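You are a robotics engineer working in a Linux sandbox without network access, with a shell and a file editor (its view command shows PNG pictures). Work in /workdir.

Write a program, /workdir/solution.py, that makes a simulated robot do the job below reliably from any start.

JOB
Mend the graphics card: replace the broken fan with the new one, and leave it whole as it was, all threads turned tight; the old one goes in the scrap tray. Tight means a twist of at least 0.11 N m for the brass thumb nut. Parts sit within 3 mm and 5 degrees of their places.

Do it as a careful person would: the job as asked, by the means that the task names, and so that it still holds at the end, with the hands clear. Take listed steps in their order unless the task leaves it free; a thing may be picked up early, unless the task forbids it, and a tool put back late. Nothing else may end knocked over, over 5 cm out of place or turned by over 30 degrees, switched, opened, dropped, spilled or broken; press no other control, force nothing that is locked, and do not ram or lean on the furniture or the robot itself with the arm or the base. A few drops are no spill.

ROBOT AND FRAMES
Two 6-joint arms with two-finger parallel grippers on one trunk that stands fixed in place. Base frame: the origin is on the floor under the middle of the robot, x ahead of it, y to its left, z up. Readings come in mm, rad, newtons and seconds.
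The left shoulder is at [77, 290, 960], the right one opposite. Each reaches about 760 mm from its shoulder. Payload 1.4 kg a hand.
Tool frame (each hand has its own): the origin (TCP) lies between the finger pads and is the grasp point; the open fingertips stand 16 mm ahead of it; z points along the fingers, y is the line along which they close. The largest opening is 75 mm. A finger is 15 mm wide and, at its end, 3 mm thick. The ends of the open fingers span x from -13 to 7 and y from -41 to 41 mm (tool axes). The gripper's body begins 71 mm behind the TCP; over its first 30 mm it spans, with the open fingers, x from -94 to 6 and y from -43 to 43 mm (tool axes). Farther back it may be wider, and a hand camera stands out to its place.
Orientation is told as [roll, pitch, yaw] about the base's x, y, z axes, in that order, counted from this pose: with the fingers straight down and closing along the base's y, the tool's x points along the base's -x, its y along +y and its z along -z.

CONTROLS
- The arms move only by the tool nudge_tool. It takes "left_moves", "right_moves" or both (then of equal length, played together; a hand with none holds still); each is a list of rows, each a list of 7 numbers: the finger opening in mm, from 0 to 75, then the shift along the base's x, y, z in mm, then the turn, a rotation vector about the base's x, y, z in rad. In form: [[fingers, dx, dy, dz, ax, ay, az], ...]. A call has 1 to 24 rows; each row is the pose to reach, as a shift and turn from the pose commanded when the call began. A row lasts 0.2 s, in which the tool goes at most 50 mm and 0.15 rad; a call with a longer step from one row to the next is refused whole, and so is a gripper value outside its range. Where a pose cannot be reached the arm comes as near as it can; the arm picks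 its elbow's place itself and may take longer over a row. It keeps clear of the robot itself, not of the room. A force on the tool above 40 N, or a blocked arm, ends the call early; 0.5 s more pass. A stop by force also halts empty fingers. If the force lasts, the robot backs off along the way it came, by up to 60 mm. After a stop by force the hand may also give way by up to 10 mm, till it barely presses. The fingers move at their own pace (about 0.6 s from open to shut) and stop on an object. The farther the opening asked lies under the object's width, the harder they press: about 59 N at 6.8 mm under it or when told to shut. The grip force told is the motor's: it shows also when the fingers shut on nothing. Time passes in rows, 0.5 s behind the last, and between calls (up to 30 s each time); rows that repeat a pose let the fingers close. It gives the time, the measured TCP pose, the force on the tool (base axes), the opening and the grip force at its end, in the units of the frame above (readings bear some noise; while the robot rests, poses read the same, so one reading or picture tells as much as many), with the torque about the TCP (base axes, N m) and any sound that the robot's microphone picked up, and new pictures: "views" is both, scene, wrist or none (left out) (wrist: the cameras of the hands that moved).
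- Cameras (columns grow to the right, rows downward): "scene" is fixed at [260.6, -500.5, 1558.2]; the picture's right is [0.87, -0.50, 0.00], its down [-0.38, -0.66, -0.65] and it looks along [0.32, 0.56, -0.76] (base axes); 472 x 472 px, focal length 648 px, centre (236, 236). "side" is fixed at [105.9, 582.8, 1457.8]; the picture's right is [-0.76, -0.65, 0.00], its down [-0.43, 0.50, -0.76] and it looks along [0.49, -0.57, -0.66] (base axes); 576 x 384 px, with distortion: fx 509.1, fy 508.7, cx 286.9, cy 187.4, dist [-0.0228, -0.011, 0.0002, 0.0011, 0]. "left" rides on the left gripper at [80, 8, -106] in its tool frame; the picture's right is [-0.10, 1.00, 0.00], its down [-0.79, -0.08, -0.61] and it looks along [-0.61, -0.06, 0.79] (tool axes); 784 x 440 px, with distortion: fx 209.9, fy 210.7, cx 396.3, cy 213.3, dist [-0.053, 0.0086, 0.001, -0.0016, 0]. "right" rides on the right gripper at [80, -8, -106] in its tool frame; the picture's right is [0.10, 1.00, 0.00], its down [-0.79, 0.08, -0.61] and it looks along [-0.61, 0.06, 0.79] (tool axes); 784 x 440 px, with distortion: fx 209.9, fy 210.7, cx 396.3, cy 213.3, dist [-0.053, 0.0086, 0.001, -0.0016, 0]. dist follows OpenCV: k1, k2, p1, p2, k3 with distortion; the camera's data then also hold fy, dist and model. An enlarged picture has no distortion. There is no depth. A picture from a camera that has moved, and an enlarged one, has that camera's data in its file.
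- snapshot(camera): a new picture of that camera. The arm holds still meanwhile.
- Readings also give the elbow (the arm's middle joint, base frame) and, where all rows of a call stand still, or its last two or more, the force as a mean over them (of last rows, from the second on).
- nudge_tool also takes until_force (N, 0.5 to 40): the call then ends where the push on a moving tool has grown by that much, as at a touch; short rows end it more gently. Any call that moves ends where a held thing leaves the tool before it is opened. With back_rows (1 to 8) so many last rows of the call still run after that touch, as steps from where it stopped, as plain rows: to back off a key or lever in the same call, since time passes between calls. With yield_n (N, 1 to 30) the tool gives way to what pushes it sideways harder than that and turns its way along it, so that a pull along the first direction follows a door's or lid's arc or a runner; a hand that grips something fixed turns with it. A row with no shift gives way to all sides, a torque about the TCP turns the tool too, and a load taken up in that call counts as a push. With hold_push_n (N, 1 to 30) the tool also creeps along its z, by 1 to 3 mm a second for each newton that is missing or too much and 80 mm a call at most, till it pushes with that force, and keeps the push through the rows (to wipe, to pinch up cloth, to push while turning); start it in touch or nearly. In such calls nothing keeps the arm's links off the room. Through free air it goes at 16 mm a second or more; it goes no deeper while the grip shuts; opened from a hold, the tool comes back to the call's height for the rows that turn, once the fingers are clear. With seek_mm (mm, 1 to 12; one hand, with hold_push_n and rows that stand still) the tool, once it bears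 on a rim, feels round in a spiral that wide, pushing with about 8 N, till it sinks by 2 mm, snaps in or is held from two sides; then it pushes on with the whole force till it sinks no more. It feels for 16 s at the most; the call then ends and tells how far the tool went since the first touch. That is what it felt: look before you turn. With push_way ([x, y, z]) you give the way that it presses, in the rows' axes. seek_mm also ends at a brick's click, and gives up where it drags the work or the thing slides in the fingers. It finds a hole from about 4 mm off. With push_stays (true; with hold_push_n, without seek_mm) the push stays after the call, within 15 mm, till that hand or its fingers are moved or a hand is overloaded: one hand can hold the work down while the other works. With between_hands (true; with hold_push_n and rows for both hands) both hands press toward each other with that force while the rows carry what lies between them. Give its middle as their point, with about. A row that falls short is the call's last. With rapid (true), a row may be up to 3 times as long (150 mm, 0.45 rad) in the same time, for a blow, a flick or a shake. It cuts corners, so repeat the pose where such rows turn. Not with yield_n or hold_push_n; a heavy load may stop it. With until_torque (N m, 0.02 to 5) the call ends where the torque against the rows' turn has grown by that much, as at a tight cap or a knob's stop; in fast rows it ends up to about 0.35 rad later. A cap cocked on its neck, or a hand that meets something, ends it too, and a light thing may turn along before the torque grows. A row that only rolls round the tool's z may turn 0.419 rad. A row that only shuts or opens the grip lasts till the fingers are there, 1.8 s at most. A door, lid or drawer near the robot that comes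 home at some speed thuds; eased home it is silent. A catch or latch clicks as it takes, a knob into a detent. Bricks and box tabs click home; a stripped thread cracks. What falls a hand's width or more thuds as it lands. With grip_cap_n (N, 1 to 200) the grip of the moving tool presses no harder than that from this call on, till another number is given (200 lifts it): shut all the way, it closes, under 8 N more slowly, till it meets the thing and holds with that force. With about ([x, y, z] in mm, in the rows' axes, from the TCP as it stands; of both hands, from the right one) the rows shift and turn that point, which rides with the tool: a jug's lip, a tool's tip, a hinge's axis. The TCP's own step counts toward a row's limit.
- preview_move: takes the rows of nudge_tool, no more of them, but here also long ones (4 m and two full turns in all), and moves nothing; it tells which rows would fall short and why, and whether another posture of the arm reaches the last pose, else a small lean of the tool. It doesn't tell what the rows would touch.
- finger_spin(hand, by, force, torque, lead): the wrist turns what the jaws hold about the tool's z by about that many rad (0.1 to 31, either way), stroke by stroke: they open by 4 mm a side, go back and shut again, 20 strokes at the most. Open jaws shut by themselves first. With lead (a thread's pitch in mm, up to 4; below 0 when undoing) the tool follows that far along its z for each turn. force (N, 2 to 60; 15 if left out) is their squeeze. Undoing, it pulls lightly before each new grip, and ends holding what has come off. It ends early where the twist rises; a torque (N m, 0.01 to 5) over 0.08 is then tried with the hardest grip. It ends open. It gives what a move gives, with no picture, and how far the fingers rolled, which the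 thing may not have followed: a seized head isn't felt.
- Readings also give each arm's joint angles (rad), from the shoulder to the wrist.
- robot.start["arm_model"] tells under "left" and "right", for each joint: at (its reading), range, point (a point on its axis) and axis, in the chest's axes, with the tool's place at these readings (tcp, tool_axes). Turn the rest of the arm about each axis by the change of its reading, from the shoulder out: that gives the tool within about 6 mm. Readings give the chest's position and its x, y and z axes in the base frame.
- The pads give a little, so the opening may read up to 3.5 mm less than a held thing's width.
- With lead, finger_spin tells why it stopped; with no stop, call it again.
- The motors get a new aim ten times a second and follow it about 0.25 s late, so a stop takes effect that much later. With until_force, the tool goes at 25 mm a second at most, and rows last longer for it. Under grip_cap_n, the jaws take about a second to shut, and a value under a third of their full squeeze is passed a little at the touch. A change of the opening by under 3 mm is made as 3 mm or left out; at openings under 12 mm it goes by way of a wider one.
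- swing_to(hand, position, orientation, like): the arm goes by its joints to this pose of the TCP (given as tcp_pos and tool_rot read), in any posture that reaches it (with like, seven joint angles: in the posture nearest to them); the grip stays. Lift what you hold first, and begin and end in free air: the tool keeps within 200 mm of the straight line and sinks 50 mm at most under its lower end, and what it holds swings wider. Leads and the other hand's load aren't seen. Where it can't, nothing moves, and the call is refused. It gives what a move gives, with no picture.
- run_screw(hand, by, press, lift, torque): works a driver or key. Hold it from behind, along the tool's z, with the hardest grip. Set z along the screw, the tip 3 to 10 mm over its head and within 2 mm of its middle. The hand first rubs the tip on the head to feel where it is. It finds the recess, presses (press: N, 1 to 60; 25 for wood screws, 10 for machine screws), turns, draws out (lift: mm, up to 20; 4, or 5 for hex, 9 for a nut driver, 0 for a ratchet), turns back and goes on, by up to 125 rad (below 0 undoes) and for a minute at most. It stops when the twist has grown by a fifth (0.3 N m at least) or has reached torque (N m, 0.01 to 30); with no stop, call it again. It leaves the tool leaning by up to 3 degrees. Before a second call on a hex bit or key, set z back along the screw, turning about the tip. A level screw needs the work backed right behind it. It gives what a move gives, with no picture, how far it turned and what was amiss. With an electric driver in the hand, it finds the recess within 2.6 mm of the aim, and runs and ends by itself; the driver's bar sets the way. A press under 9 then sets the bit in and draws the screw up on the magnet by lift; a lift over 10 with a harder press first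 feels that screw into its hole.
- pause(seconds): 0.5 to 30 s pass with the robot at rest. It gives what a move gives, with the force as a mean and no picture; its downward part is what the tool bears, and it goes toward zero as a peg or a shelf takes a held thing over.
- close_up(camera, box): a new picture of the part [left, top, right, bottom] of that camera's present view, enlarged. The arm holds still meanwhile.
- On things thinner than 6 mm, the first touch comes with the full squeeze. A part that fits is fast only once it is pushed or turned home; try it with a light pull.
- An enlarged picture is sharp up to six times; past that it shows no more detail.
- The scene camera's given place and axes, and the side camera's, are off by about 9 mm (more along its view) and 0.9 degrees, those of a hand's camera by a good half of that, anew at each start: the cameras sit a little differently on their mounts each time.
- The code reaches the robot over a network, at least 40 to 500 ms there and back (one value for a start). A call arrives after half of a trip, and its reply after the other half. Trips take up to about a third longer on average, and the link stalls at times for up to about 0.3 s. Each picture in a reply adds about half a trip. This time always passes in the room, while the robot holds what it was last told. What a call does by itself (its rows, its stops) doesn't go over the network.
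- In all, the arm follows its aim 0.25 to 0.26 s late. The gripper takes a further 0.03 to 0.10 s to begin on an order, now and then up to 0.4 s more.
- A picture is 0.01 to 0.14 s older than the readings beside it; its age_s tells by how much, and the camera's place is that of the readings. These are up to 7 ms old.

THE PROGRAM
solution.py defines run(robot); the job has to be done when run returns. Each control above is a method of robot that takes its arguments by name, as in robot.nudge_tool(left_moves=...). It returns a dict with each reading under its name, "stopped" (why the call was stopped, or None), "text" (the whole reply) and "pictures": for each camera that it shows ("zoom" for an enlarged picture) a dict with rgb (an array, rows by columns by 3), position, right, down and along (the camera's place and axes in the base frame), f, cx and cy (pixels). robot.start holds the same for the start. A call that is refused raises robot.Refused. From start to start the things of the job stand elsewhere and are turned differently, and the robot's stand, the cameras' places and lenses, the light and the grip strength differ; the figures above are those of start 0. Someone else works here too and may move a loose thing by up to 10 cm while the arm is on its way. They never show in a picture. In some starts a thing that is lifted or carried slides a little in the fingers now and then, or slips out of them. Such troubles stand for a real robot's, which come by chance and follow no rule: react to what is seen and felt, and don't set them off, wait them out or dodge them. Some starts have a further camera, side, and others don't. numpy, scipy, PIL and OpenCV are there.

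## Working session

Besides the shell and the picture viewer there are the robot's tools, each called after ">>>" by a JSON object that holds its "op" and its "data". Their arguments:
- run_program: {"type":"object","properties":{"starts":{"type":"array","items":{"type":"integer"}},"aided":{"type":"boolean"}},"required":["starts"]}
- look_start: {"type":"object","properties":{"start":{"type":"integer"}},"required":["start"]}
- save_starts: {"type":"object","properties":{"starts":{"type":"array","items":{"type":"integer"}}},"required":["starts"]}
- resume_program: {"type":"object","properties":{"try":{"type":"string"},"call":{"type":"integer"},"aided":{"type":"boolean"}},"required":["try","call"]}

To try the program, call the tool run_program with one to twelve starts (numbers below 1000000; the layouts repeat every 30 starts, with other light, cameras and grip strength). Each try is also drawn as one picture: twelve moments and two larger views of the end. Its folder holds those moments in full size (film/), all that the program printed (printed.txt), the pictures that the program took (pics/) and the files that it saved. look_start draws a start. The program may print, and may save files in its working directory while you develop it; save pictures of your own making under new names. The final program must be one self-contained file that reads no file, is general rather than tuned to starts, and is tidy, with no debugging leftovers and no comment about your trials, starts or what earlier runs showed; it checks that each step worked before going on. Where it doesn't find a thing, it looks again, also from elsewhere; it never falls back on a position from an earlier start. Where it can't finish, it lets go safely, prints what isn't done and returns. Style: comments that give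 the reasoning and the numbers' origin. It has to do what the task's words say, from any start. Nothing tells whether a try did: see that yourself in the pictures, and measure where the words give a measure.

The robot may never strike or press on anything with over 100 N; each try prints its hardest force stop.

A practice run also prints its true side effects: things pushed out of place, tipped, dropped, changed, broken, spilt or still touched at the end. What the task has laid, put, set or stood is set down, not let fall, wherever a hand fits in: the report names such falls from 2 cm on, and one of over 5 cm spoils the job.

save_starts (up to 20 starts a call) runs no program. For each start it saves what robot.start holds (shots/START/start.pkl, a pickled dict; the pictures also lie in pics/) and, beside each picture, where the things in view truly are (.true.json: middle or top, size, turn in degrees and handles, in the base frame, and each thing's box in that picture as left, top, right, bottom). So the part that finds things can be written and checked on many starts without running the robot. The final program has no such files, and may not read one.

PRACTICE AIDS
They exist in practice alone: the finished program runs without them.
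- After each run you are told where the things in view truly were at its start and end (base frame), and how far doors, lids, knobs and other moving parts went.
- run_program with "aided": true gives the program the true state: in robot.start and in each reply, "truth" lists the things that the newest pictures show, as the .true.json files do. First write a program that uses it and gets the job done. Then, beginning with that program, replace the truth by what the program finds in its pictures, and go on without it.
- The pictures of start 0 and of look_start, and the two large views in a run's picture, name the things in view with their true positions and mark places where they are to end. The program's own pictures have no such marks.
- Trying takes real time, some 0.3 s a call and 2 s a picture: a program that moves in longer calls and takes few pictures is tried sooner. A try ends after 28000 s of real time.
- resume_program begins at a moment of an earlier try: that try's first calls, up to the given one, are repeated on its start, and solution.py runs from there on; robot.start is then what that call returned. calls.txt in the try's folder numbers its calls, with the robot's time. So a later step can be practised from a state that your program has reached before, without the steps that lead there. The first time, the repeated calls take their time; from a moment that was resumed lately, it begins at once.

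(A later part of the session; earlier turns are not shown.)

View /workdir/runs/038_start225/film.png

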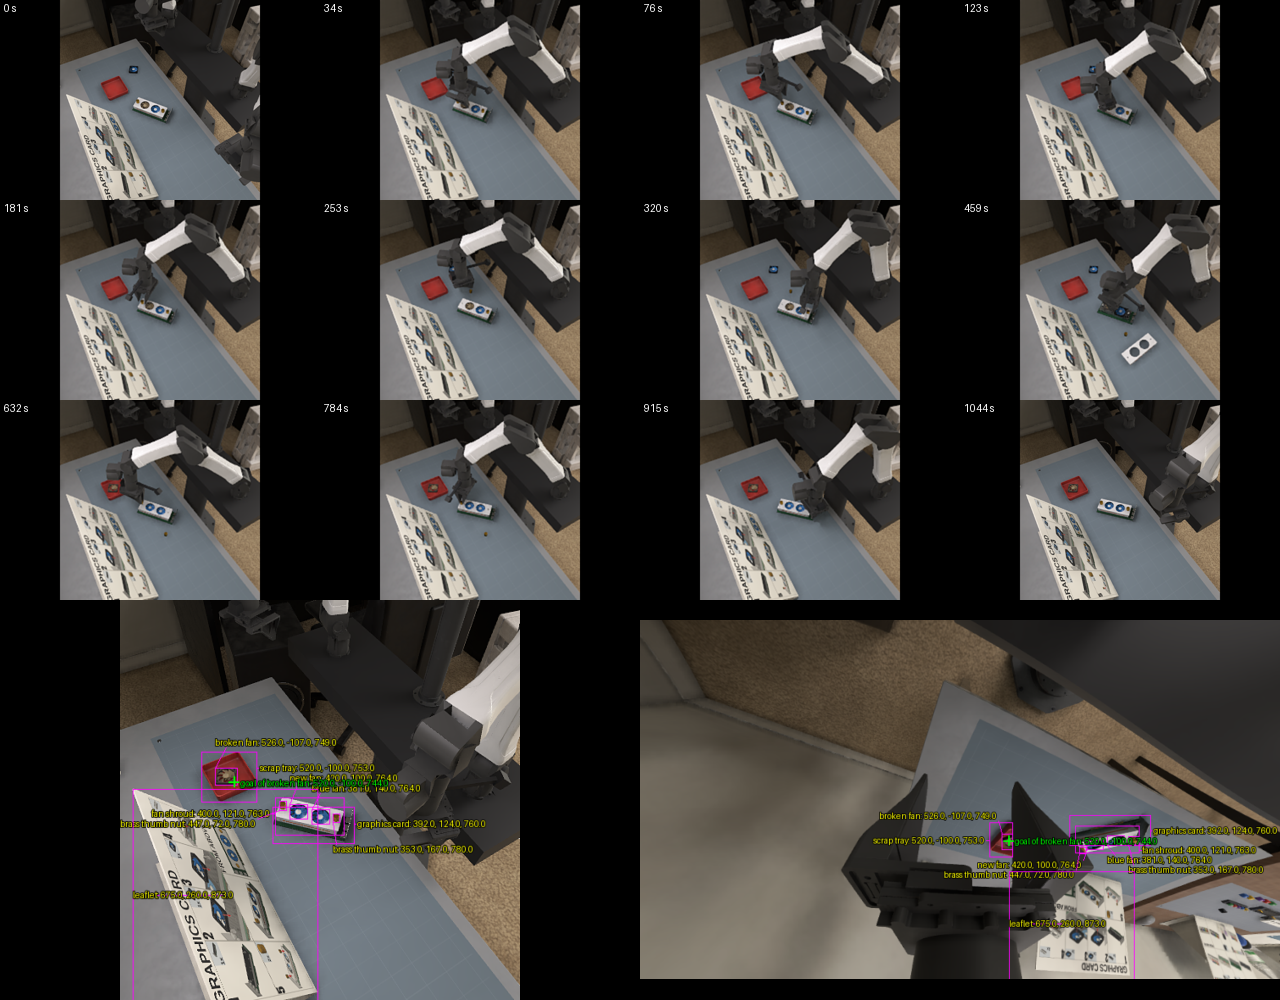

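>>> {"op": "run_program", "data": {"starts": [234,235,236,237,238,239,240,241,242,243,244,245]}}

```text
start 234: the program ran to its end; ended at 1067 s after 558 calls; force stops 0; side effects: none; picture: runs/039_start234/film.png
truly, at the start (base frame, mm): graphics card middle [440.0, 220.0, 760.0], turned -76.0 degrees; blue fan middle [438.0, 240.0, 764.0], turned -76.0 degrees; new fan middle [591.0, 133.0, 745.0], turned 42.0 degrees; fan shroud middle [445.0, 212.0, 763.0], turned -76.0 degrees; brass thumb nut middle [428.0, 277.0, 780.0], turned -76.0 degrees; brass thumb nut middle [461.0, 148.0, 780.0], turned -76.0 degrees; broken fan middle [452.0, 185.0, 764.0], turned -76.0 degrees; scrap tray top [570.0, -150.0, 744.0], turned -90.0 degrees; scrap tray middle [570.0, -150.0, 753.0], turned -90.0 degrees
truly, at the end (base frame, mm): graphics card middle [444.0, 212.0, 760.0], turned -78.0 degrees; blue fan middle [443.0, 231.0, 764.0], turned -78.0 degrees; new fan middle [455.0, 176.0, 764.0], turned 12.0 degrees; fan shroud middle [449.0, 205.0, 763.0], turned -78.0 degrees; brass thumb nut middle [434.0, 269.0, 780.0], turned -9.0 degrees; brass thumb nut middle [463.0, 139.0, 780.0], turned -66.0 degrees; broken fan middle [572.0, -150.0, 749.0], turned -59.0 degrees; scrap tray top [570.0, -150.0, 744.0], turned -90.0 degrees; scrap tray middle [570.0, -150.0, 753.0], turned -90.0 degrees
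Trying to take off the shroud: the left arm stopped: stopped in row 5 (left hand): the held thing left the tool; the commanded pose is now the measured one.
Trying to take off the shroud: the left arm stopped: left hand out of reach, approached as far as the arm can.
Trying to take off the shroud: the left arm stopped: left hand out of reach, approached as far as the arm can.
The fan is replaced, both nuts are tight, and the broken fan is in the scrap tray.

start 235: the program ran to its end; ended at 1055 s after 485 calls; force stops 0; side effects: none; picture: runs/039_start235/film.png
truly, at the start (base frame, mm): graphics card middle [453.0, 267.0, 760.0], turned -55.0 degrees; blue fan middle [445.0, 284.0, 764.0], turned -55.0 degrees; new fan middle [353.0, -112.0, 745.0], turned -54.0 degrees; fan shroud middle [461.0, 261.0, 763.0], turned -55.0 degrees; brass thumb nut middle [423.0, 316.0, 780.0], turned -55.0 degrees; brass thumb nut middle [499.0, 206.0, 780.0], turned -55.0 degrees; broken fan middle [477.0, 238.0, 764.0], turned -55.0 degrees; scrap tray top [486.0, 42.0, 744.0], turned 53.0 degrees; scrap tray middle [486.0, 42.0, 753.0], turned 53.0 degrees
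truly, at the end (base frame, mm): graphics card middle [459.0, 265.0, 760.0], turned -58.0 degrees; blue fan middle [451.0, 283.0, 764.0], turned -57.0 degrees; new fan middle [481.0, 235.0, 764.0], turned 32.0 degrees; fan shroud middle [466.0, 259.0, 763.0], turned -58.0 degrees; brass thumb nut middle [430.0, 316.0, 780.0], turned 5.0 degrees; brass thumb nut middle [502.0, 202.0, 780.0], turned -38.0 degrees; broken fan middle [485.0, 39.0, 749.0], turned -120.0 degrees; scrap tray top [486.0, 42.0, 744.0], turned 53.0 degrees; scrap tray middle [486.0, 42.0, 753.0], turned 53.0 degrees
The fan is replaced, both nuts are tight, and the broken fan is in the scrap tray.

start 236: the program ran to its end; ended at 1047 s after 467 calls; force stops 0; side effects: none; picture: runs/039_start236/film.png
truly, at the start (base frame, mm): graphics card middle [441.0, 192.0, 760.0], turned -119.0 degrees; blue fan middle [453.0, 207.0, 764.0], turned -119.0 degrees; new fan middle [369.0, -81.0, 745.0], turned 54.0 degrees; fan shroud middle [439.0, 183.0, 763.0], turned -119.0 degrees; brass thumb nut middle [472.0, 241.0, 780.0], turned -119.0 degrees; brass thumb nut middle [406.0, 125.0, 780.0], turned -119.0 degrees; broken fan middle [425.0, 159.0, 764.0], turned -119.0 degrees; scrap tray top [520.0, -50.0, 744.0], turned -90.0 degrees; scrap tray middle [520.0, -50.0, 753.0], turned -90.0 degrees; leaflet middle [685.0, 283.0, 873.0], turned -98.0 degrees
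truly, at the end (base frame, mm): graphics card middle [432.0, 195.0, 760.0], turned -120.0 degrees; blue fan middle [444.0, 210.0, 764.0], turned -120.0 degrees; new fan middle [417.0, 161.0, 764.0], turned 60.0 degrees; fan shroud middle [431.0, 185.0, 763.0], turned -120.0 degrees; brass thumb nut middle [464.0, 244.0, 780.0], turned -93.0 degrees; brass thumb nut middle [397.0, 128.0, 780.0], turned -139.0 degrees; broken fan middle [525.0, -44.0, 749.0], turned -148.0 degrees; scrap tray top [520.0, -50.0, 744.0], turned -90.0 degrees; scrap tray middle [520.0, -50.0, 753.0], turned -90.0 degrees; leaflet middle [685.0, 283.0, 873.0], turned -98.0 degrees
The fan is replaced, both nuts are tight, and the broken fan is in the scrap tray.

start 237: the program ran to its end; ended at 1292 s after 576 calls; force stops 0; side effects: none; picture: runs/039_start237/film.png
truly, at the start (base frame, mm): graphics card middle [490.0, 60.0, 760.0], turned -91.0 degrees; blue fan middle [493.0, 80.0, 764.0], turned -91.0 degrees; new fan middle [596.0, 34.0, 745.0], turned 45.0 degrees; fan shroud middle [493.0, 52.0, 763.0], turned -91.0 degrees; brass thumb nut middle [494.0, 119.0, 780.0], turned -91.0 degrees; brass thumb nut middle [492.0, -15.0, 780.0], turned -91.0 degrees; broken fan middle [492.0, 24.0, 764.0], turned -91.0 degrees; scrap tray top [645.0, -150.0, 744.0], turned -77.0 degrees; scrap tray middle [645.0, -150.0, 753.0], turned -77.0 degrees
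truly, at the end (base frame, mm): graphics card middle [483.0, 63.0, 760.0], turned -91.0 degrees; blue fan middle [487.0, 82.0, 764.0], turned -91.0 degrees; new fan middle [485.0, 26.0, 764.0], turned 179.0 degrees; fan shroud middle [486.0, 54.0, 763.0], turned -91.0 degrees; brass thumb nut middle [487.0, 121.0, 780.0], turned -19.0 degrees; brass thumb nut middle [484.0, -13.0, 780.0], turned -119.0 degrees; broken fan middle [641.0, -154.0, 749.0], turned -149.0 degrees; scrap tray top [645.0, -150.0, 744.0], turned -77.0 degrees
The fan is replaced, both nuts are tight, and the broken fan is in the scrap tray.

start 238: the program ran to its end; ended at 1170 s after 603 calls; force stops 0; side effects: none; picture: runs/039_start238/film.png
truly, at the start (base frame, mm): graphics card middle [519.0, 166.0, 760.0], turned -140.0 degrees; blue fan middle [535.0, 176.0, 764.0], turned -140.0 degrees; new fan middle [377.0, -81.0, 745.0], turned 88.0 degrees; fan shroud middle [514.0, 158.0, 763.0], turned -140.0 degrees; brass thumb nut middle [565.0, 201.0, 780.0], turned -140.0 degrees; brass thumb nut middle [463.0, 115.0, 780.0], turned -140.0 degrees; broken fan middle [492.0, 140.0, 764.0], turned -140.0 degrees; scrap tray top [517.0, -102.0, 744.0], turned -59.0 degrees; scrap tray middle [517.0, -102.0, 753.0], turned -59.0 degrees; leaflet middle [763.0, 270.0, 873.0], turned -86.0 degrees
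truly, at the end (base frame, mm): graphics card middle [530.0, 175.0, 760.0], turned -138.0 degrees; blue fan middle [547.0, 185.0, 764.0], turned -138.0 degrees; new fan middle [505.0, 148.0, 764.0], turned -138.0 degrees; fan shroud middle [527.0, 167.0, 763.0], turned -138.0 degrees; brass thumb nut middle [576.0, 212.0, 780.0], turned -119.0 degrees; brass thumb nut middle [476.0, 122.0, 780.0], turned -167.0 degrees; broken fan middle [528.0, -114.0, 749.0], turned 150.0 degrees; scrap tray top [517.0, -102.0, 744.0], turned -59.0 degrees; scrap tray middle [517.0, -102.0, 753.0], turned -59.0 degrees
Trying to put the broken fan in the scrap tray: the fingers shut to 51.2 mm, which is not the broken fan.
Trying to screw on the thumb nut at the card's end: the thumb nut at the card's end is not where it was.
The fan is replaced, both nuts are tight, and the broken fan is in the scrap tray.

start 239: the program ran to its end; ended at 1188 s after 594 calls; force stops 0; side effects: none; picture: runs/039_start239/film.png
truly, at the start (base frame, mm): graphics card middle [542.0, 99.0, 760.0], turned -29.0 degrees; blue fan middle [526.0, 111.0, 764.0], turned -29.0 degrees; new fan middle [328.0, -182.0, 745.0], turned 45.0 degrees; fan shroud middle [551.0, 98.0, 763.0], turned -29.0 degrees; brass thumb nut middle [492.0, 130.0, 780.0], turned -29.0 degrees; brass thumb nut middle [610.0, 66.0, 780.0], turned -29.0 degrees; broken fan middle [575.0, 85.0, 764.0], turned -29.0 degrees; scrap tray top [471.0, -121.0, 744.0], turned -133.0 degrees; scrap tray middle [471.0, -121.0, 753.0], turned -133.0 degrees
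truly, at the end (base frame, mm): graphics card middle [528.0, 97.0, 760.0], turned -30.0 degrees; blue fan middle [513.0, 109.0, 764.0], turned -30.0 degrees; new fan middle [561.0, 81.0, 764.0], turned 60.0 degrees; fan shroud middle [537.0, 95.0, 763.0], turned -30.0 degrees; brass thumb nut middle [479.0, 129.0, 780.0], turned 86.0 degrees; brass thumb nut middle [594.0, 61.0, 780.0], turned -24.0 degrees; broken fan middle [474.0, -120.0, 749.0], turned -148.0 degrees; scrap tray top [471.0, -121.0, 744.0], turned -133.0 degrees; scrap tray middle [471.0, -121.0, 753.0], turned -133.0 degrees
Trying to fit the new fan: the new fan has moved.
The fan is replaced, both nuts are tight, and the broken fan is in the scrap tray.

start 240: the program ran to its end; ended at 1237 s after 569 calls; force stops 0; side effects: none; picture: runs/039_start240/film.png
truly, at the start (base frame, mm): graphics card middle [445.0, 84.0, 760.0], turned -44.0 degrees; blue fan middle [433.0, 99.0, 764.0], turned -44.0 degrees; new fan middle [358.0, -89.0, 745.0], turned -90.0 degrees; fan shroud middle [453.0, 80.0, 763.0], turned -44.0 degrees; brass thumb nut middle [405.0, 126.0, 780.0], turned -44.0 degrees; brass thumb nut middle [502.0, 33.0, 780.0], turned -44.0 degrees; broken fan middle [474.0, 60.0, 764.0], turned -44.0 degrees; scrap tray top [570.0, -150.0, 744.0], turned -90.0 degrees; scrap tray middle [570.0, -150.0, 753.0], turned -90.0 degrees
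truly, at the end (base frame, mm): graphics card middle [447.0, 84.0, 760.0], turned -44.0 degrees; blue fan middle [435.0, 100.0, 764.0], turned -44.0 degrees; new fan middle [475.0, 62.0, 764.0], turned -134.0 degrees; fan shroud middle [456.0, 80.0, 763.0], turned -44.0 degrees; brass thumb nut middle [407.0, 127.0, 780.0], turned 31.0 degrees; brass thumb nut middle [503.0, 34.0, 780.0], turned 161.0 degrees; broken fan middle [569.0, -151.0, 749.0], turned -150.0 degrees; scrap tray top [570.0, -150.0, 744.0], turned -90.0 degrees; scrap tray middle [570.0, -150.0, 753.0], turned -90.0 degrees
Trying to fit the shroud: the shroud is not where it was.
The fan is replaced, both nuts are tight, and the broken fan is in the scrap tray.

start 241: the program ran to its end; ended at 1003 s after 500 calls; force stops 0; side effects: none; picture: runs/039_start241/film.png
truly, at the start (base frame, mm): graphics card middle [318.0, 313.0, 760.0], turned -112.0 degrees; blue fan middle [327.0, 330.0, 764.0], turned -112.0 degrees; new fan middle [471.0, 153.0, 745.0], turned 18.0 degrees; fan shroud middle [317.0, 304.0, 763.0], turned -112.0 degrees; brass thumb nut middle [342.0, 366.0, 780.0], turned -112.0 degrees; brass thumb nut middle [292.0, 242.0, 780.0], turned -112.0 degrees; broken fan middle [307.0, 278.0, 764.0], turned -112.0 degrees; scrap tray top [278.0, 51.0, 744.0], turned 89.0 degrees; scrap tray middle [278.0, 51.0, 753.0], turned 89.0 degrees
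truly, at the end (base frame, mm): graphics card middle [320.0, 313.0, 760.0], turned -111.0 degrees; blue fan middle [330.0, 330.0, 764.0], turned -111.0 degrees; new fan middle [310.0, 278.0, 764.0], turned 69.0 degrees; fan shroud middle [320.0, 303.0, 763.0], turned -111.0 degrees; brass thumb nut middle [344.0, 367.0, 780.0], turned -98.0 degrees; brass thumb nut middle [296.0, 242.0, 780.0], turned -138.0 degrees; broken fan middle [277.0, 49.0, 749.0], turned 120.0 degrees; scrap tray top [278.0, 51.0, 744.0], turned 89.0 degrees; scrap tray middle [278.0, 51.0, 753.0], turned 89.0 degrees; leaflet middle [706.0, 304.0, 873.0], turned -84.0 degrees
The fan is replaced, both nuts are tight, and the broken fan is in the scrap tray.

start 242: the program ran to its end; ended at 1144 s after 555 calls; force stops 0; side effects: none; picture: runs/039_start242/film.png
truly, at the start (base frame, mm): graphics card middle [467.0, 124.0, 760.0], turned -96.0 degrees; blue fan middle [472.0, 143.0, 764.0], turned -96.0 degrees; new fan middle [621.0, -97.0, 745.0], turned 156.0 degrees; fan shroud middle [469.0, 115.0, 763.0], turned -96.0 degrees; brass thumb nut middle [476.0, 182.0, 780.0], turned -96.0 degrees; brass thumb nut middle [462.0, 49.0, 780.0], turned -96.0 degrees; broken fan middle [467.0, 87.0, 764.0], turned -96.0 degrees; scrap tray top [440.0, -205.0, 744.0], turned -64.0 degrees; scrap tray middle [440.0, -205.0, 753.0], turned -64.0 degrees; leaflet middle [747.0, 213.0, 873.0], turned -82.0 degrees
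truly, at the end (base frame, mm): graphics card middle [456.0, 126.0, 760.0], turned -95.0 degrees; blue fan middle [462.0, 145.0, 764.0], turned -95.0 degrees; new fan middle [457.0, 89.0, 764.0], turned 175.0 degrees; fan shroud middle [459.0, 117.0, 763.0], turned -95.0 degrees; brass thumb nut middle [465.0, 184.0, 780.0], turned -25.0 degrees; brass thumb nut middle [453.0, 50.0, 780.0], turned -115.0 degrees; broken fan middle [452.0, -200.0, 749.0], turned -150.0 degrees; scrap tray top [440.0, -205.0, 744.0], turned -64.0 degrees; scrap tray middle [440.0, -205.0, 753.0], turned -64.0 degrees
The fan is replaced, both nuts are tight, and the broken fan is in the scrap tray.

start 243: the program ran to its end; ended at 988 s after 499 calls; force stops 0; side effects: none; picture: runs/039_start243/film.png
truly, at the start (base frame, mm): graphics card middle [416.0, 100.0, 760.0], turned -112.0 degrees; blue fan middle [425.0, 117.0, 764.0], turned -112.0 degrees; new fan middle [490.0, -119.0, 745.0], turned -160.0 degrees; fan shroud middle [415.0, 91.0, 763.0], turned -112.0 degrees; brass thumb nut middle [440.0, 153.0, 780.0], turned -112.0 degrees; brass thumb nut middle [390.0, 29.0, 780.0], turned -112.0 degrees; broken fan middle [405.0, 65.0, 764.0], turned -112.0 degrees; scrap tray top [630.0, -22.0, 744.0], turned -41.0 degrees; leaflet middle [620.0, 385.0, 873.0], turned -60.0 degrees
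truly, at the end (base frame, mm): graphics card middle [413.0, 96.0, 760.0], turned -114.0 degrees; blue fan middle [424.0, 112.0, 764.0], turned -114.0 degrees; new fan middle [401.0, 61.0, 764.0], turned -24.0 degrees; fan shroud middle [413.0, 86.0, 763.0], turned -115.0 degrees; brass thumb nut middle [440.0, 148.0, 780.0], turned -56.0 degrees; brass thumb nut middle [385.0, 26.0, 780.0], turned -136.0 degrees; broken fan middle [629.0, -22.0, 749.0], turned -151.0 degrees; scrap tray top [630.0, -22.0, 744.0], turned -41.0 degrees; leaflet middle [620.0, 385.0, 873.0], turned -60.0 degrees
The fan is replaced, both nuts are tight, and the broken fan is in the scrap tray.

start 244: the program ran to its end; ended at 1189 s after 629 calls; force stops 0; side effects: none; picture: runs/039_start244/film.png
truly, at the start (base frame, mm): graphics card middle [466.0, 129.0, 760.0], turned -45.0 degrees; blue fan middle [454.0, 144.0, 764.0], turned -45.0 degrees; new fan middle [634.0, 106.0, 745.0], turned 177.0 degrees; fan shroud middle [474.0, 125.0, 763.0], turned -45.0 degrees; brass thumb nut middle [426.0, 172.0, 780.0], turned -45.0 degrees; brass thumb nut middle [522.0, 78.0, 780.0], turned -45.0 degrees; broken fan middle [494.0, 105.0, 764.0], turned -45.0 degrees; scrap tray top [438.0, -153.0, 744.0], turned 23.0 degrees; scrap tray middle [438.0, -153.0, 753.0], turned 23.0 degrees
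truly, at the end (base frame, mm): graphics card middle [478.0, 134.0, 760.0], turned -44.0 degrees; blue fan middle [467.0, 150.0, 764.0], turned -44.0 degrees; new fan middle [507.0, 110.0, 764.0], turned 136.0 degrees; fan shroud middle [487.0, 130.0, 763.0], turned -44.0 degrees; brass thumb nut middle [439.0, 177.0, 780.0], turned 21.0 degrees; brass thumb nut middle [535.0, 83.0, 780.0], turned 98.0 degrees; broken fan middle [431.0, -156.0, 749.0], turned -148.0 degrees; scrap tray top [438.0, -153.0, 744.0], turned 23.0 degrees; scrap tray middle [438.0, -153.0, 753.0], turned 23.0 degrees
Trying to bring the card within reach: the left arm stopped: stopped in row 11 (left hand): the held thing left the tool; the commanded pose is now the measured one.
Trying to bring the card within reach: the left arm stopped: stopped in row 6 (left hand): the held thing left the tool; the commanded pose is now the measured one.
Trying to put the broken fan in the scrap tray: the fingers shut to 51.2 mm, which is not the broken fan.
The fan is replaced, both nuts are tight, and the broken fan is in the scrap tray.

start 245: the program ran to its end; ended at 1417 s after 718 calls; force stops 0; side effects: none; picture: runs/039_start245/film.png
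truly, at the start (base frame, mm): graphics card middle [555.0, 151.0, 760.0], turned -131.0 degrees; blue fan middle [570.0, 163.0, 764.0], turned -131.0 degrees; new fan middle [525.0, -223.0, 745.0], turned 167.0 degrees; fan shroud middle [552.0, 142.0, 763.0], turned -131.0 degrees; brass thumb nut middle [595.0, 193.0, 780.0], turned -131.0 degrees; brass thumb nut middle [508.0, 91.0, 780.0], turned -131.0 degrees; broken fan middle [534.0, 121.0, 764.0], turned -131.0 degrees; scrap tray top [670.0, -150.0, 744.0], turned -90.0 degrees; scrap tray middle [670.0, -150.0, 753.0], turned -90.0 degrees
truly, at the end (base frame, mm): graphics card middle [541.0, 141.0, 760.0], turned -132.0 degrees; blue fan middle [556.0, 153.0, 764.0], turned -132.0 degrees; new fan middle [519.0, 112.0, 764.0], turned 48.0 degrees; fan shroud middle [538.0, 133.0, 763.0], turned -132.0 degrees; brass thumb nut middle [582.0, 182.0, 780.0], turned -64.0 degrees; brass thumb nut middle [492.0, 83.0, 780.0], turned -170.0 degrees; broken fan middle [676.0, -143.0, 749.0], turned -61.0 degrees; scrap tray top [670.0, -150.0, 744.0], turned -90.0 degrees
Trying to take off the shroud: the left arm stopped: stopped in row 12 (left hand): the held thing left the tool; the commanded pose is now the measured one.
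Trying to fit the new fan: the new fan is not where it was.
The fan is replaced, both nuts are tight, and the broken fan is in the scrap tray.
```

```bash
cd /workdir; ls runs/039_start234; grep -n -i "left the tool\|out of reach" runs/039_start234/calls.txt | cut -c1-260; n=$(grep -n -i "left the tool" runs/039_start234/calls.txt | head -1 | cut -d: -f1); echo $n; sed -n "${n:-170},+30p" runs/039_start234/calls.txt | cut -c1-220
```

```text
calls.txt
film
film.png
pics
printed.txt
solution.py

170 376.8 s nudge_tool
171 378.2 s nudge_tool
172 380.5 s nudge_tool
173 386.3 s nudge_tool
174 387.1 s nudge_tool
175 387.2 s close_up
176 389.1 s nudge_tool
177 389.2 s close_up
178 391.5 s nudge_tool
179 391.5 s close_up
180 392.4 s nudge_tool
181 393.2 s nudge_tool
182 395.1 s nudge_tool
183 397.9 s nudge_tool
184 400.6 s nudge_tool
185 401.4 s swing_to
186 402.2 s swing_to
187 404.0 s nudge_tool
188 406.9 s nudge_tool
189 407.0 s snapshot
190 407.2 s close_up
191 413.4 s nudge_tool
192 413.5 s close_up
193 415.4 s nudge_tool
194 415.5 s close_up
195 416.4 s nudge_tool
196 418.6 s nudge_tool
197 418.6 s close_up
198 419.5 s nudge_tool
199 420.3 s nudge_tool
200 421.1 s nudge_tool
```

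>>> {"op": "run_program", "data": {"starts": [246,247,248,249,250,251]}}

```text
start 246: the program ran to its end; ended at 980 s after 513 calls; force stops 0; side effects: none; picture: runs/040_start246/film.png
truly, at the start (base frame, mm): graphics card middle [447.0, 171.0, 760.0], turned -130.0 degrees; blue fan middle [462.0, 183.0, 764.0], turned -130.0 degrees; new fan middle [596.0, 174.0, 745.0], turned -16.0 degrees; fan shroud middle [444.0, 162.0, 763.0], turned -130.0 degrees; brass thumb nut middle [487.0, 213.0, 780.0], turned -130.0 degrees; brass thumb nut middle [401.0, 111.0, 780.0], turned -130.0 degrees; broken fan middle [426.0, 141.0, 764.0], turned -130.0 degrees; scrap tray top [558.0, -62.0, 744.0], turned -63.0 degrees; scrap tray middle [558.0, -62.0, 753.0], turned -63.0 degrees
truly, at the end (base frame, mm): graphics card middle [453.0, 172.0, 760.0], turned -131.0 degrees; blue fan middle [468.0, 185.0, 764.0], turned -130.0 degrees; new fan middle [432.0, 142.0, 764.0], turned 50.0 degrees; fan shroud middle [450.0, 164.0, 763.0], turned -131.0 degrees; brass thumb nut middle [493.0, 215.0, 780.0], turned -120.0 degrees; brass thumb nut middle [406.0, 113.0, 780.0], turned -151.0 degrees; broken fan middle [564.0, -57.0, 749.0], turned -149.0 degrees; scrap tray top [558.0, -62.0, 744.0], turned -63.0 degrees
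The fan is replaced, both nuts are tight, and the broken fan is in the scrap tray.

start 247: the program ran to its end; ended at 1263 s after 594 calls; force stops 0; side effects: none; picture: runs/040_start247/film.png
truly, at the start (base frame, mm): graphics card middle [496.0, 115.0, 760.0], turned -70.0 degrees; blue fan middle [492.0, 134.0, 764.0], turned -70.0 degrees; new fan middle [327.0, 146.0, 745.0], turned 122.0 degrees; fan shroud middle [502.0, 108.0, 763.0], turned -70.0 degrees; brass thumb nut middle [478.0, 171.0, 780.0], turned -70.0 degrees; brass thumb nut middle [525.0, 45.0, 780.0], turned -70.0 degrees; broken fan middle [511.0, 82.0, 764.0], turned -70.0 degrees; scrap tray top [374.0, -131.0, 744.0], turned 13.0 degrees; scrap tray middle [374.0, -131.0, 753.0], turned 13.0 degrees
truly, at the end (base frame, mm): graphics card middle [504.0, 115.0, 760.0], turned -69.0 degrees; blue fan middle [500.0, 134.0, 764.0], turned -69.0 degrees; new fan middle [519.0, 82.0, 764.0], turned 111.0 degrees; fan shroud middle [511.0, 108.0, 763.0], turned -69.0 degrees; brass thumb nut middle [486.0, 171.0, 780.0], turned 0.0 degrees; brass thumb nut middle [533.0, 45.0, 780.0], turned -70.0 degrees; broken fan middle [380.0, -128.0, 749.0], turned -148.0 degrees; scrap tray top [374.0, -131.0, 744.0], turned 13.0 degrees; scrap tray middle [374.0, -131.0, 753.0], turned 13.0 degrees
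The fan is replaced, both nuts are tight, and the broken fan is in the scrap tray.

start 248: the program ran to its end; ended at 922 s after 463 calls; force stops 0; side effects: none; picture: runs/040_start248/film.png
truly, at the start (base frame, mm): graphics card middle [437.0, 266.0, 760.0], turned -148.0 degrees; blue fan middle [455.0, 274.0, 764.0], turned -148.0 degrees; new fan middle [385.0, 103.0, 745.0], turned 176.0 degrees; fan shroud middle [431.0, 259.0, 763.0], turned -148.0 degrees; brass thumb nut middle [488.0, 294.0, 780.0], turned -148.0 degrees; brass thumb nut middle [374.0, 223.0, 780.0], turned -148.0 degrees; broken fan middle [407.0, 244.0, 764.0], turned -148.0 degrees; scrap tray top [564.0, 50.0, 744.0], turned 168.0 degrees; scrap tray middle [564.0, 50.0, 753.0], turned 168.0 degrees
truly, at the end (base frame, mm): graphics card middle [439.0, 259.0, 760.0], turned -154.0 degrees; blue fan middle [458.0, 265.0, 764.0], turned -154.0 degrees; new fan middle [408.0, 240.0, 764.0], turned -154.0 degrees; fan shroud middle [433.0, 252.0, 763.0], turned -154.0 degrees; brass thumb nut middle [493.0, 282.0, 780.0], turned 173.0 degrees; brass thumb nut middle [373.0, 223.0, 780.0], turned 147.0 degrees; broken fan middle [567.0, 47.0, 749.0], turned 150.0 degrees; scrap tray top [564.0, 50.0, 744.0], turned 168.0 degrees
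The fan is replaced, both nuts are tight, and the broken fan is in the scrap tray.

start 249: the program ran to its end; ended at 1052 s after 540 calls; force stops 0; side effects: none; picture: runs/040_start249/film.png
truly, at the start (base frame, mm): graphics card middle [461.0, 43.0, 760.0], turned -105.0 degrees; blue fan middle [469.0, 61.0, 764.0], turned -105.0 degrees; new fan middle [300.0, 151.0, 745.0], turned -157.0 degrees; fan shroud middle [462.0, 34.0, 763.0], turned -105.0 degrees; brass thumb nut middle [480.0, 98.0, 780.0], turned -105.0 degrees; brass thumb nut middle [444.0, -31.0, 780.0], turned -105.0 degrees; broken fan middle [455.0, 7.0, 764.0], turned -105.0 degrees; scrap tray top [651.0, -56.0, 744.0], turned -45.0 degrees; leaflet middle [600.0, 364.0, 873.0], turned -38.0 degrees; scrap tray middle [651.0, -56.0, 753.0], turned -45.0 degrees
truly, at the end (base frame, mm): graphics card middle [442.0, 47.0, 760.0], turned -106.0 degrees; blue fan middle [451.0, 64.0, 764.0], turned -106.0 degrees; new fan middle [435.0, 10.0, 764.0], turned 164.0 degrees; fan shroud middle [444.0, 37.0, 763.0], turned -106.0 degrees; brass thumb nut middle [462.0, 102.0, 780.0], turned -45.0 degrees; brass thumb nut middle [424.0, -27.0, 780.0], turned -93.0 degrees; broken fan middle [653.0, -53.0, 749.0], turned -152.0 degrees; scrap tray top [651.0, -56.0, 744.0], turned -45.0 degrees; leaflet middle [600.0, 364.0, 873.0], turned -38.0 degrees
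The fan is replaced, both nuts are tight, and the broken fan is in the scrap tray.

start 250: the program ran to its end; ended at 1157 s after 572 calls; force stops 0; side effects: none; picture: runs/040_start250/film.png
truly, at the start (base frame, mm): graphics card middle [544.0, 103.0, 760.0], turned -67.0 degrees; blue fan middle [539.0, 122.0, 764.0], turned -67.0 degrees; new fan middle [365.0, -101.0, 745.0], turned 7.0 degrees; fan shroud middle [550.0, 96.0, 763.0], turned -67.0 degrees; brass thumb nut middle [523.0, 157.0, 780.0], turned -67.0 degrees; brass thumb nut middle [577.0, 34.0, 780.0], turned -67.0 degrees; broken fan middle [561.0, 70.0, 764.0], turned -67.0 degrees; scrap tray top [570.0, -150.0, 744.0], turned -90.0 degrees; scrap tray middle [570.0, -150.0, 753.0], turned -90.0 degrees
truly, at the end (base frame, mm): graphics card middle [534.0, 111.0, 760.0], turned -66.0 degrees; blue fan middle [529.0, 130.0, 764.0], turned -66.0 degrees; new fan middle [552.0, 79.0, 764.0], turned 114.0 degrees; fan shroud middle [541.0, 105.0, 763.0], turned -66.0 degrees; brass thumb nut middle [513.0, 166.0, 780.0], turned -30.0 degrees; brass thumb nut middle [567.0, 43.0, 780.0], turned -100.0 degrees; broken fan middle [573.0, -150.0, 749.0], turned -148.0 degrees; scrap tray top [570.0, -150.0, 744.0], turned -90.0 degrees; scrap tray middle [570.0, -150.0, 753.0], turned -90.0 degrees
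Trying to screw on the thumb nut by the bracket: the thumb nut by the bracket is not where it was.
The fan is replaced, both nuts are tight, and the broken fan is in the scrap tray.

start 251: the program ran to its end; ended at 1091 s after 623 calls; force stops 0; side effects: none; picture: runs/040_start251/film.png
truly, at the start (base frame, mm): graphics card middle [534.0, 263.0, 760.0], turned -155.0 degrees; blue fan middle [552.0, 268.0, 764.0], turned -155.0 degrees; new fan middle [543.0, 55.0, 745.0], turned 121.0 degrees; fan shroud middle [527.0, 257.0, 763.0], turned -155.0 degrees; brass thumb nut middle [588.0, 284.0, 780.0], turned -155.0 degrees; brass thumb nut middle [466.0, 229.0, 780.0], turned -155.0 degrees; broken fan middle [502.0, 245.0, 764.0], turned -155.0 degrees; scrap tray top [423.0, -82.0, 744.0], turned -67.0 degrees; scrap tray middle [423.0, -82.0, 753.0], turned -67.0 degrees
truly, at the end (base frame, mm): graphics card middle [541.0, 261.0, 760.0], turned -155.0 degrees; blue fan middle [559.0, 266.0, 764.0], turned -155.0 degrees; new fan middle [509.0, 242.0, 764.0], turned -155.0 degrees; fan shroud middle [535.0, 254.0, 763.0], turned -155.0 degrees; brass thumb nut middle [595.0, 282.0, 780.0], turned -141.0 degrees; brass thumb nut middle [473.0, 226.0, 780.0], turned 172.0 degrees; broken fan middle [423.0, -83.0, 749.0], turned 119.0 degrees; scrap tray top [423.0, -82.0, 744.0], turned -67.0 degrees; scrap tray middle [423.0, -82.0, 753.0], turned -67.0 degrees
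The fan is replaced, both nuts are tight, and the broken fan is in the scrap tray.
```

```bash
cd /workdir && cp solution.py solution_c11_final.py && grep -n swing runs/039_start234/calls.txt; sed -n 200,250p runs/039_start234/calls.txt | tr '\n' ';'; echo; ls runs/039_start234/pics | grep png | sed -n 36,75p | tr '\n' ' '; cat runs/039_start234/pics/$(ls runs/039_start234/pics | grep json | sed -n 50p)
```

```text
185:185 401.4 s swing_to
186:186 402.2 s swing_to
211:211 434.7 s swing_to
212:212 435.5 s swing_to
214:214 437.9 s swing_to
215:215 438.7 s swing_to
200 421.1 s nudge_tool;201 422.1 s nudge_tool;202 422.9 s nudge_tool;203 423.8 s nudge_tool;204 424.5 s nudge_tool;205 425.3 s nudge_tool;206 426.3 s nudge_tool;207 427.1 s nudge_tool;208 429.0 s nudge_tool;209 431.8 s nudge_tool;210 433.9 s nudge_tool;211 434.7 s swing_to;212 435.5 s swing_to;213 437.1 s nudge_tool;214 437.9 s swing_to;215 438.7 s swing_to;216 439.5 s nudge_tool;217 443.4 s nudge_tool;218 443.5 s close_up;219 446.5 s nudge_tool;220 447.9 s nudge_tool;221 450.1 s nudge_tool;222 458.9 s nudge_tool;223 459.0 s close_up;224 460.9 s nudge_tool;225 461.0 s close_up;226 461.9 s nudge_tool;227 463.7 s nudge_tool;228 463.7 s close_up;229 464.7 s nudge_tool;230 465.4 s nudge_tool;231 467.4 s nudge_tool;232 470.1 s nudge_tool;233 473.7 s nudge_tool;234 473.8 s close_up;235 476.9 s nudge_tool;236 478.3 s nudge_tool;237 480.5 s nudge_tool;238 486.2 s nudge_tool;239 487.0 s nudge_tool;240 492.2 s nudge_tool;241 492.3 s close_up;242 494.2 s nudge_tool;243 494.2 s close_up;244 496.4 s nudge_tool;245 496.4 s close_up;246 497.3 s nudge_tool;247 499.2 s nudge_tool;248 502.0 s nudge_tool;249 506.2 s nudge_tool;250 506.3 s close_up;
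167_zoom.png 175_zoom.png 182_zoom.png 188_zoom.png 193_zoom.png 198_zoom.png 200_zoom.png 203_zoom.png 210_zoom.png 212_zoom.png 214_zoom.png 225_left.png 226_zoom.png 228_zoom.png 230_zoom.png 233_zoom.png 255_zoom.png 261_zoom.png 263_zoom.png 266_zoom.png 272_zoom.png 280_zoom.png 282_zoom.png 284_zoom.png 289_zoom.png 291_zoom.png 296_zoom.png 301_zoom.png 303_zoom.png 308_zoom.png 313_zoom.png 318_zoom.png 320_zoom.png 322_zoom.png 330_zoom.png 332_zoom.png 335_zoom.png 338_zoom.png 341_zoom.png 345_zoom.png {"position": [465.1, 364.8, 800.2], "right": [0.8776, 0.0855, -0.4718], "down": [0.4759, -0.035, 0.8788], "along": [0.0586, -0.9957, -0.0714], "f": 465.7, "cx": 398.1, "cy": 435.1, "age_s": 0.05}
```

```bash
cd /workdir && cmp solution.py solution_c11_final.py && echo "same as tested build" && python3 -c "import ast;ast.parse(open('solution.py').read());print('parses')" && wc -l solution.py && grep -nE "open\(|np\.load|pickle|imread|imwrite|\.save\(|truth|TODO|DEBUG" solution.py | head -20; echo "---"; grep -nE "^(import|from) " solution.py; echo "---"; grep -niE "start [0-9]|earlier run|trial|my tr(y|ies)" solution.py | head; echo "---"; ls -d */ | head -40
```

```text
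same as tested build
parses
1967 solution.py
---
17:import collections
18:import contextlib
19:import copy
20:import functools
21:import itertools
23:import cv2
24:import numpy as np
---
---
dev/
pics/
runs/
shots/
src/
src_c10/
src_c11/
src_c5/
src_c6/
src_c7/
src_c8/
src_c9/
src_old/
start0/
```

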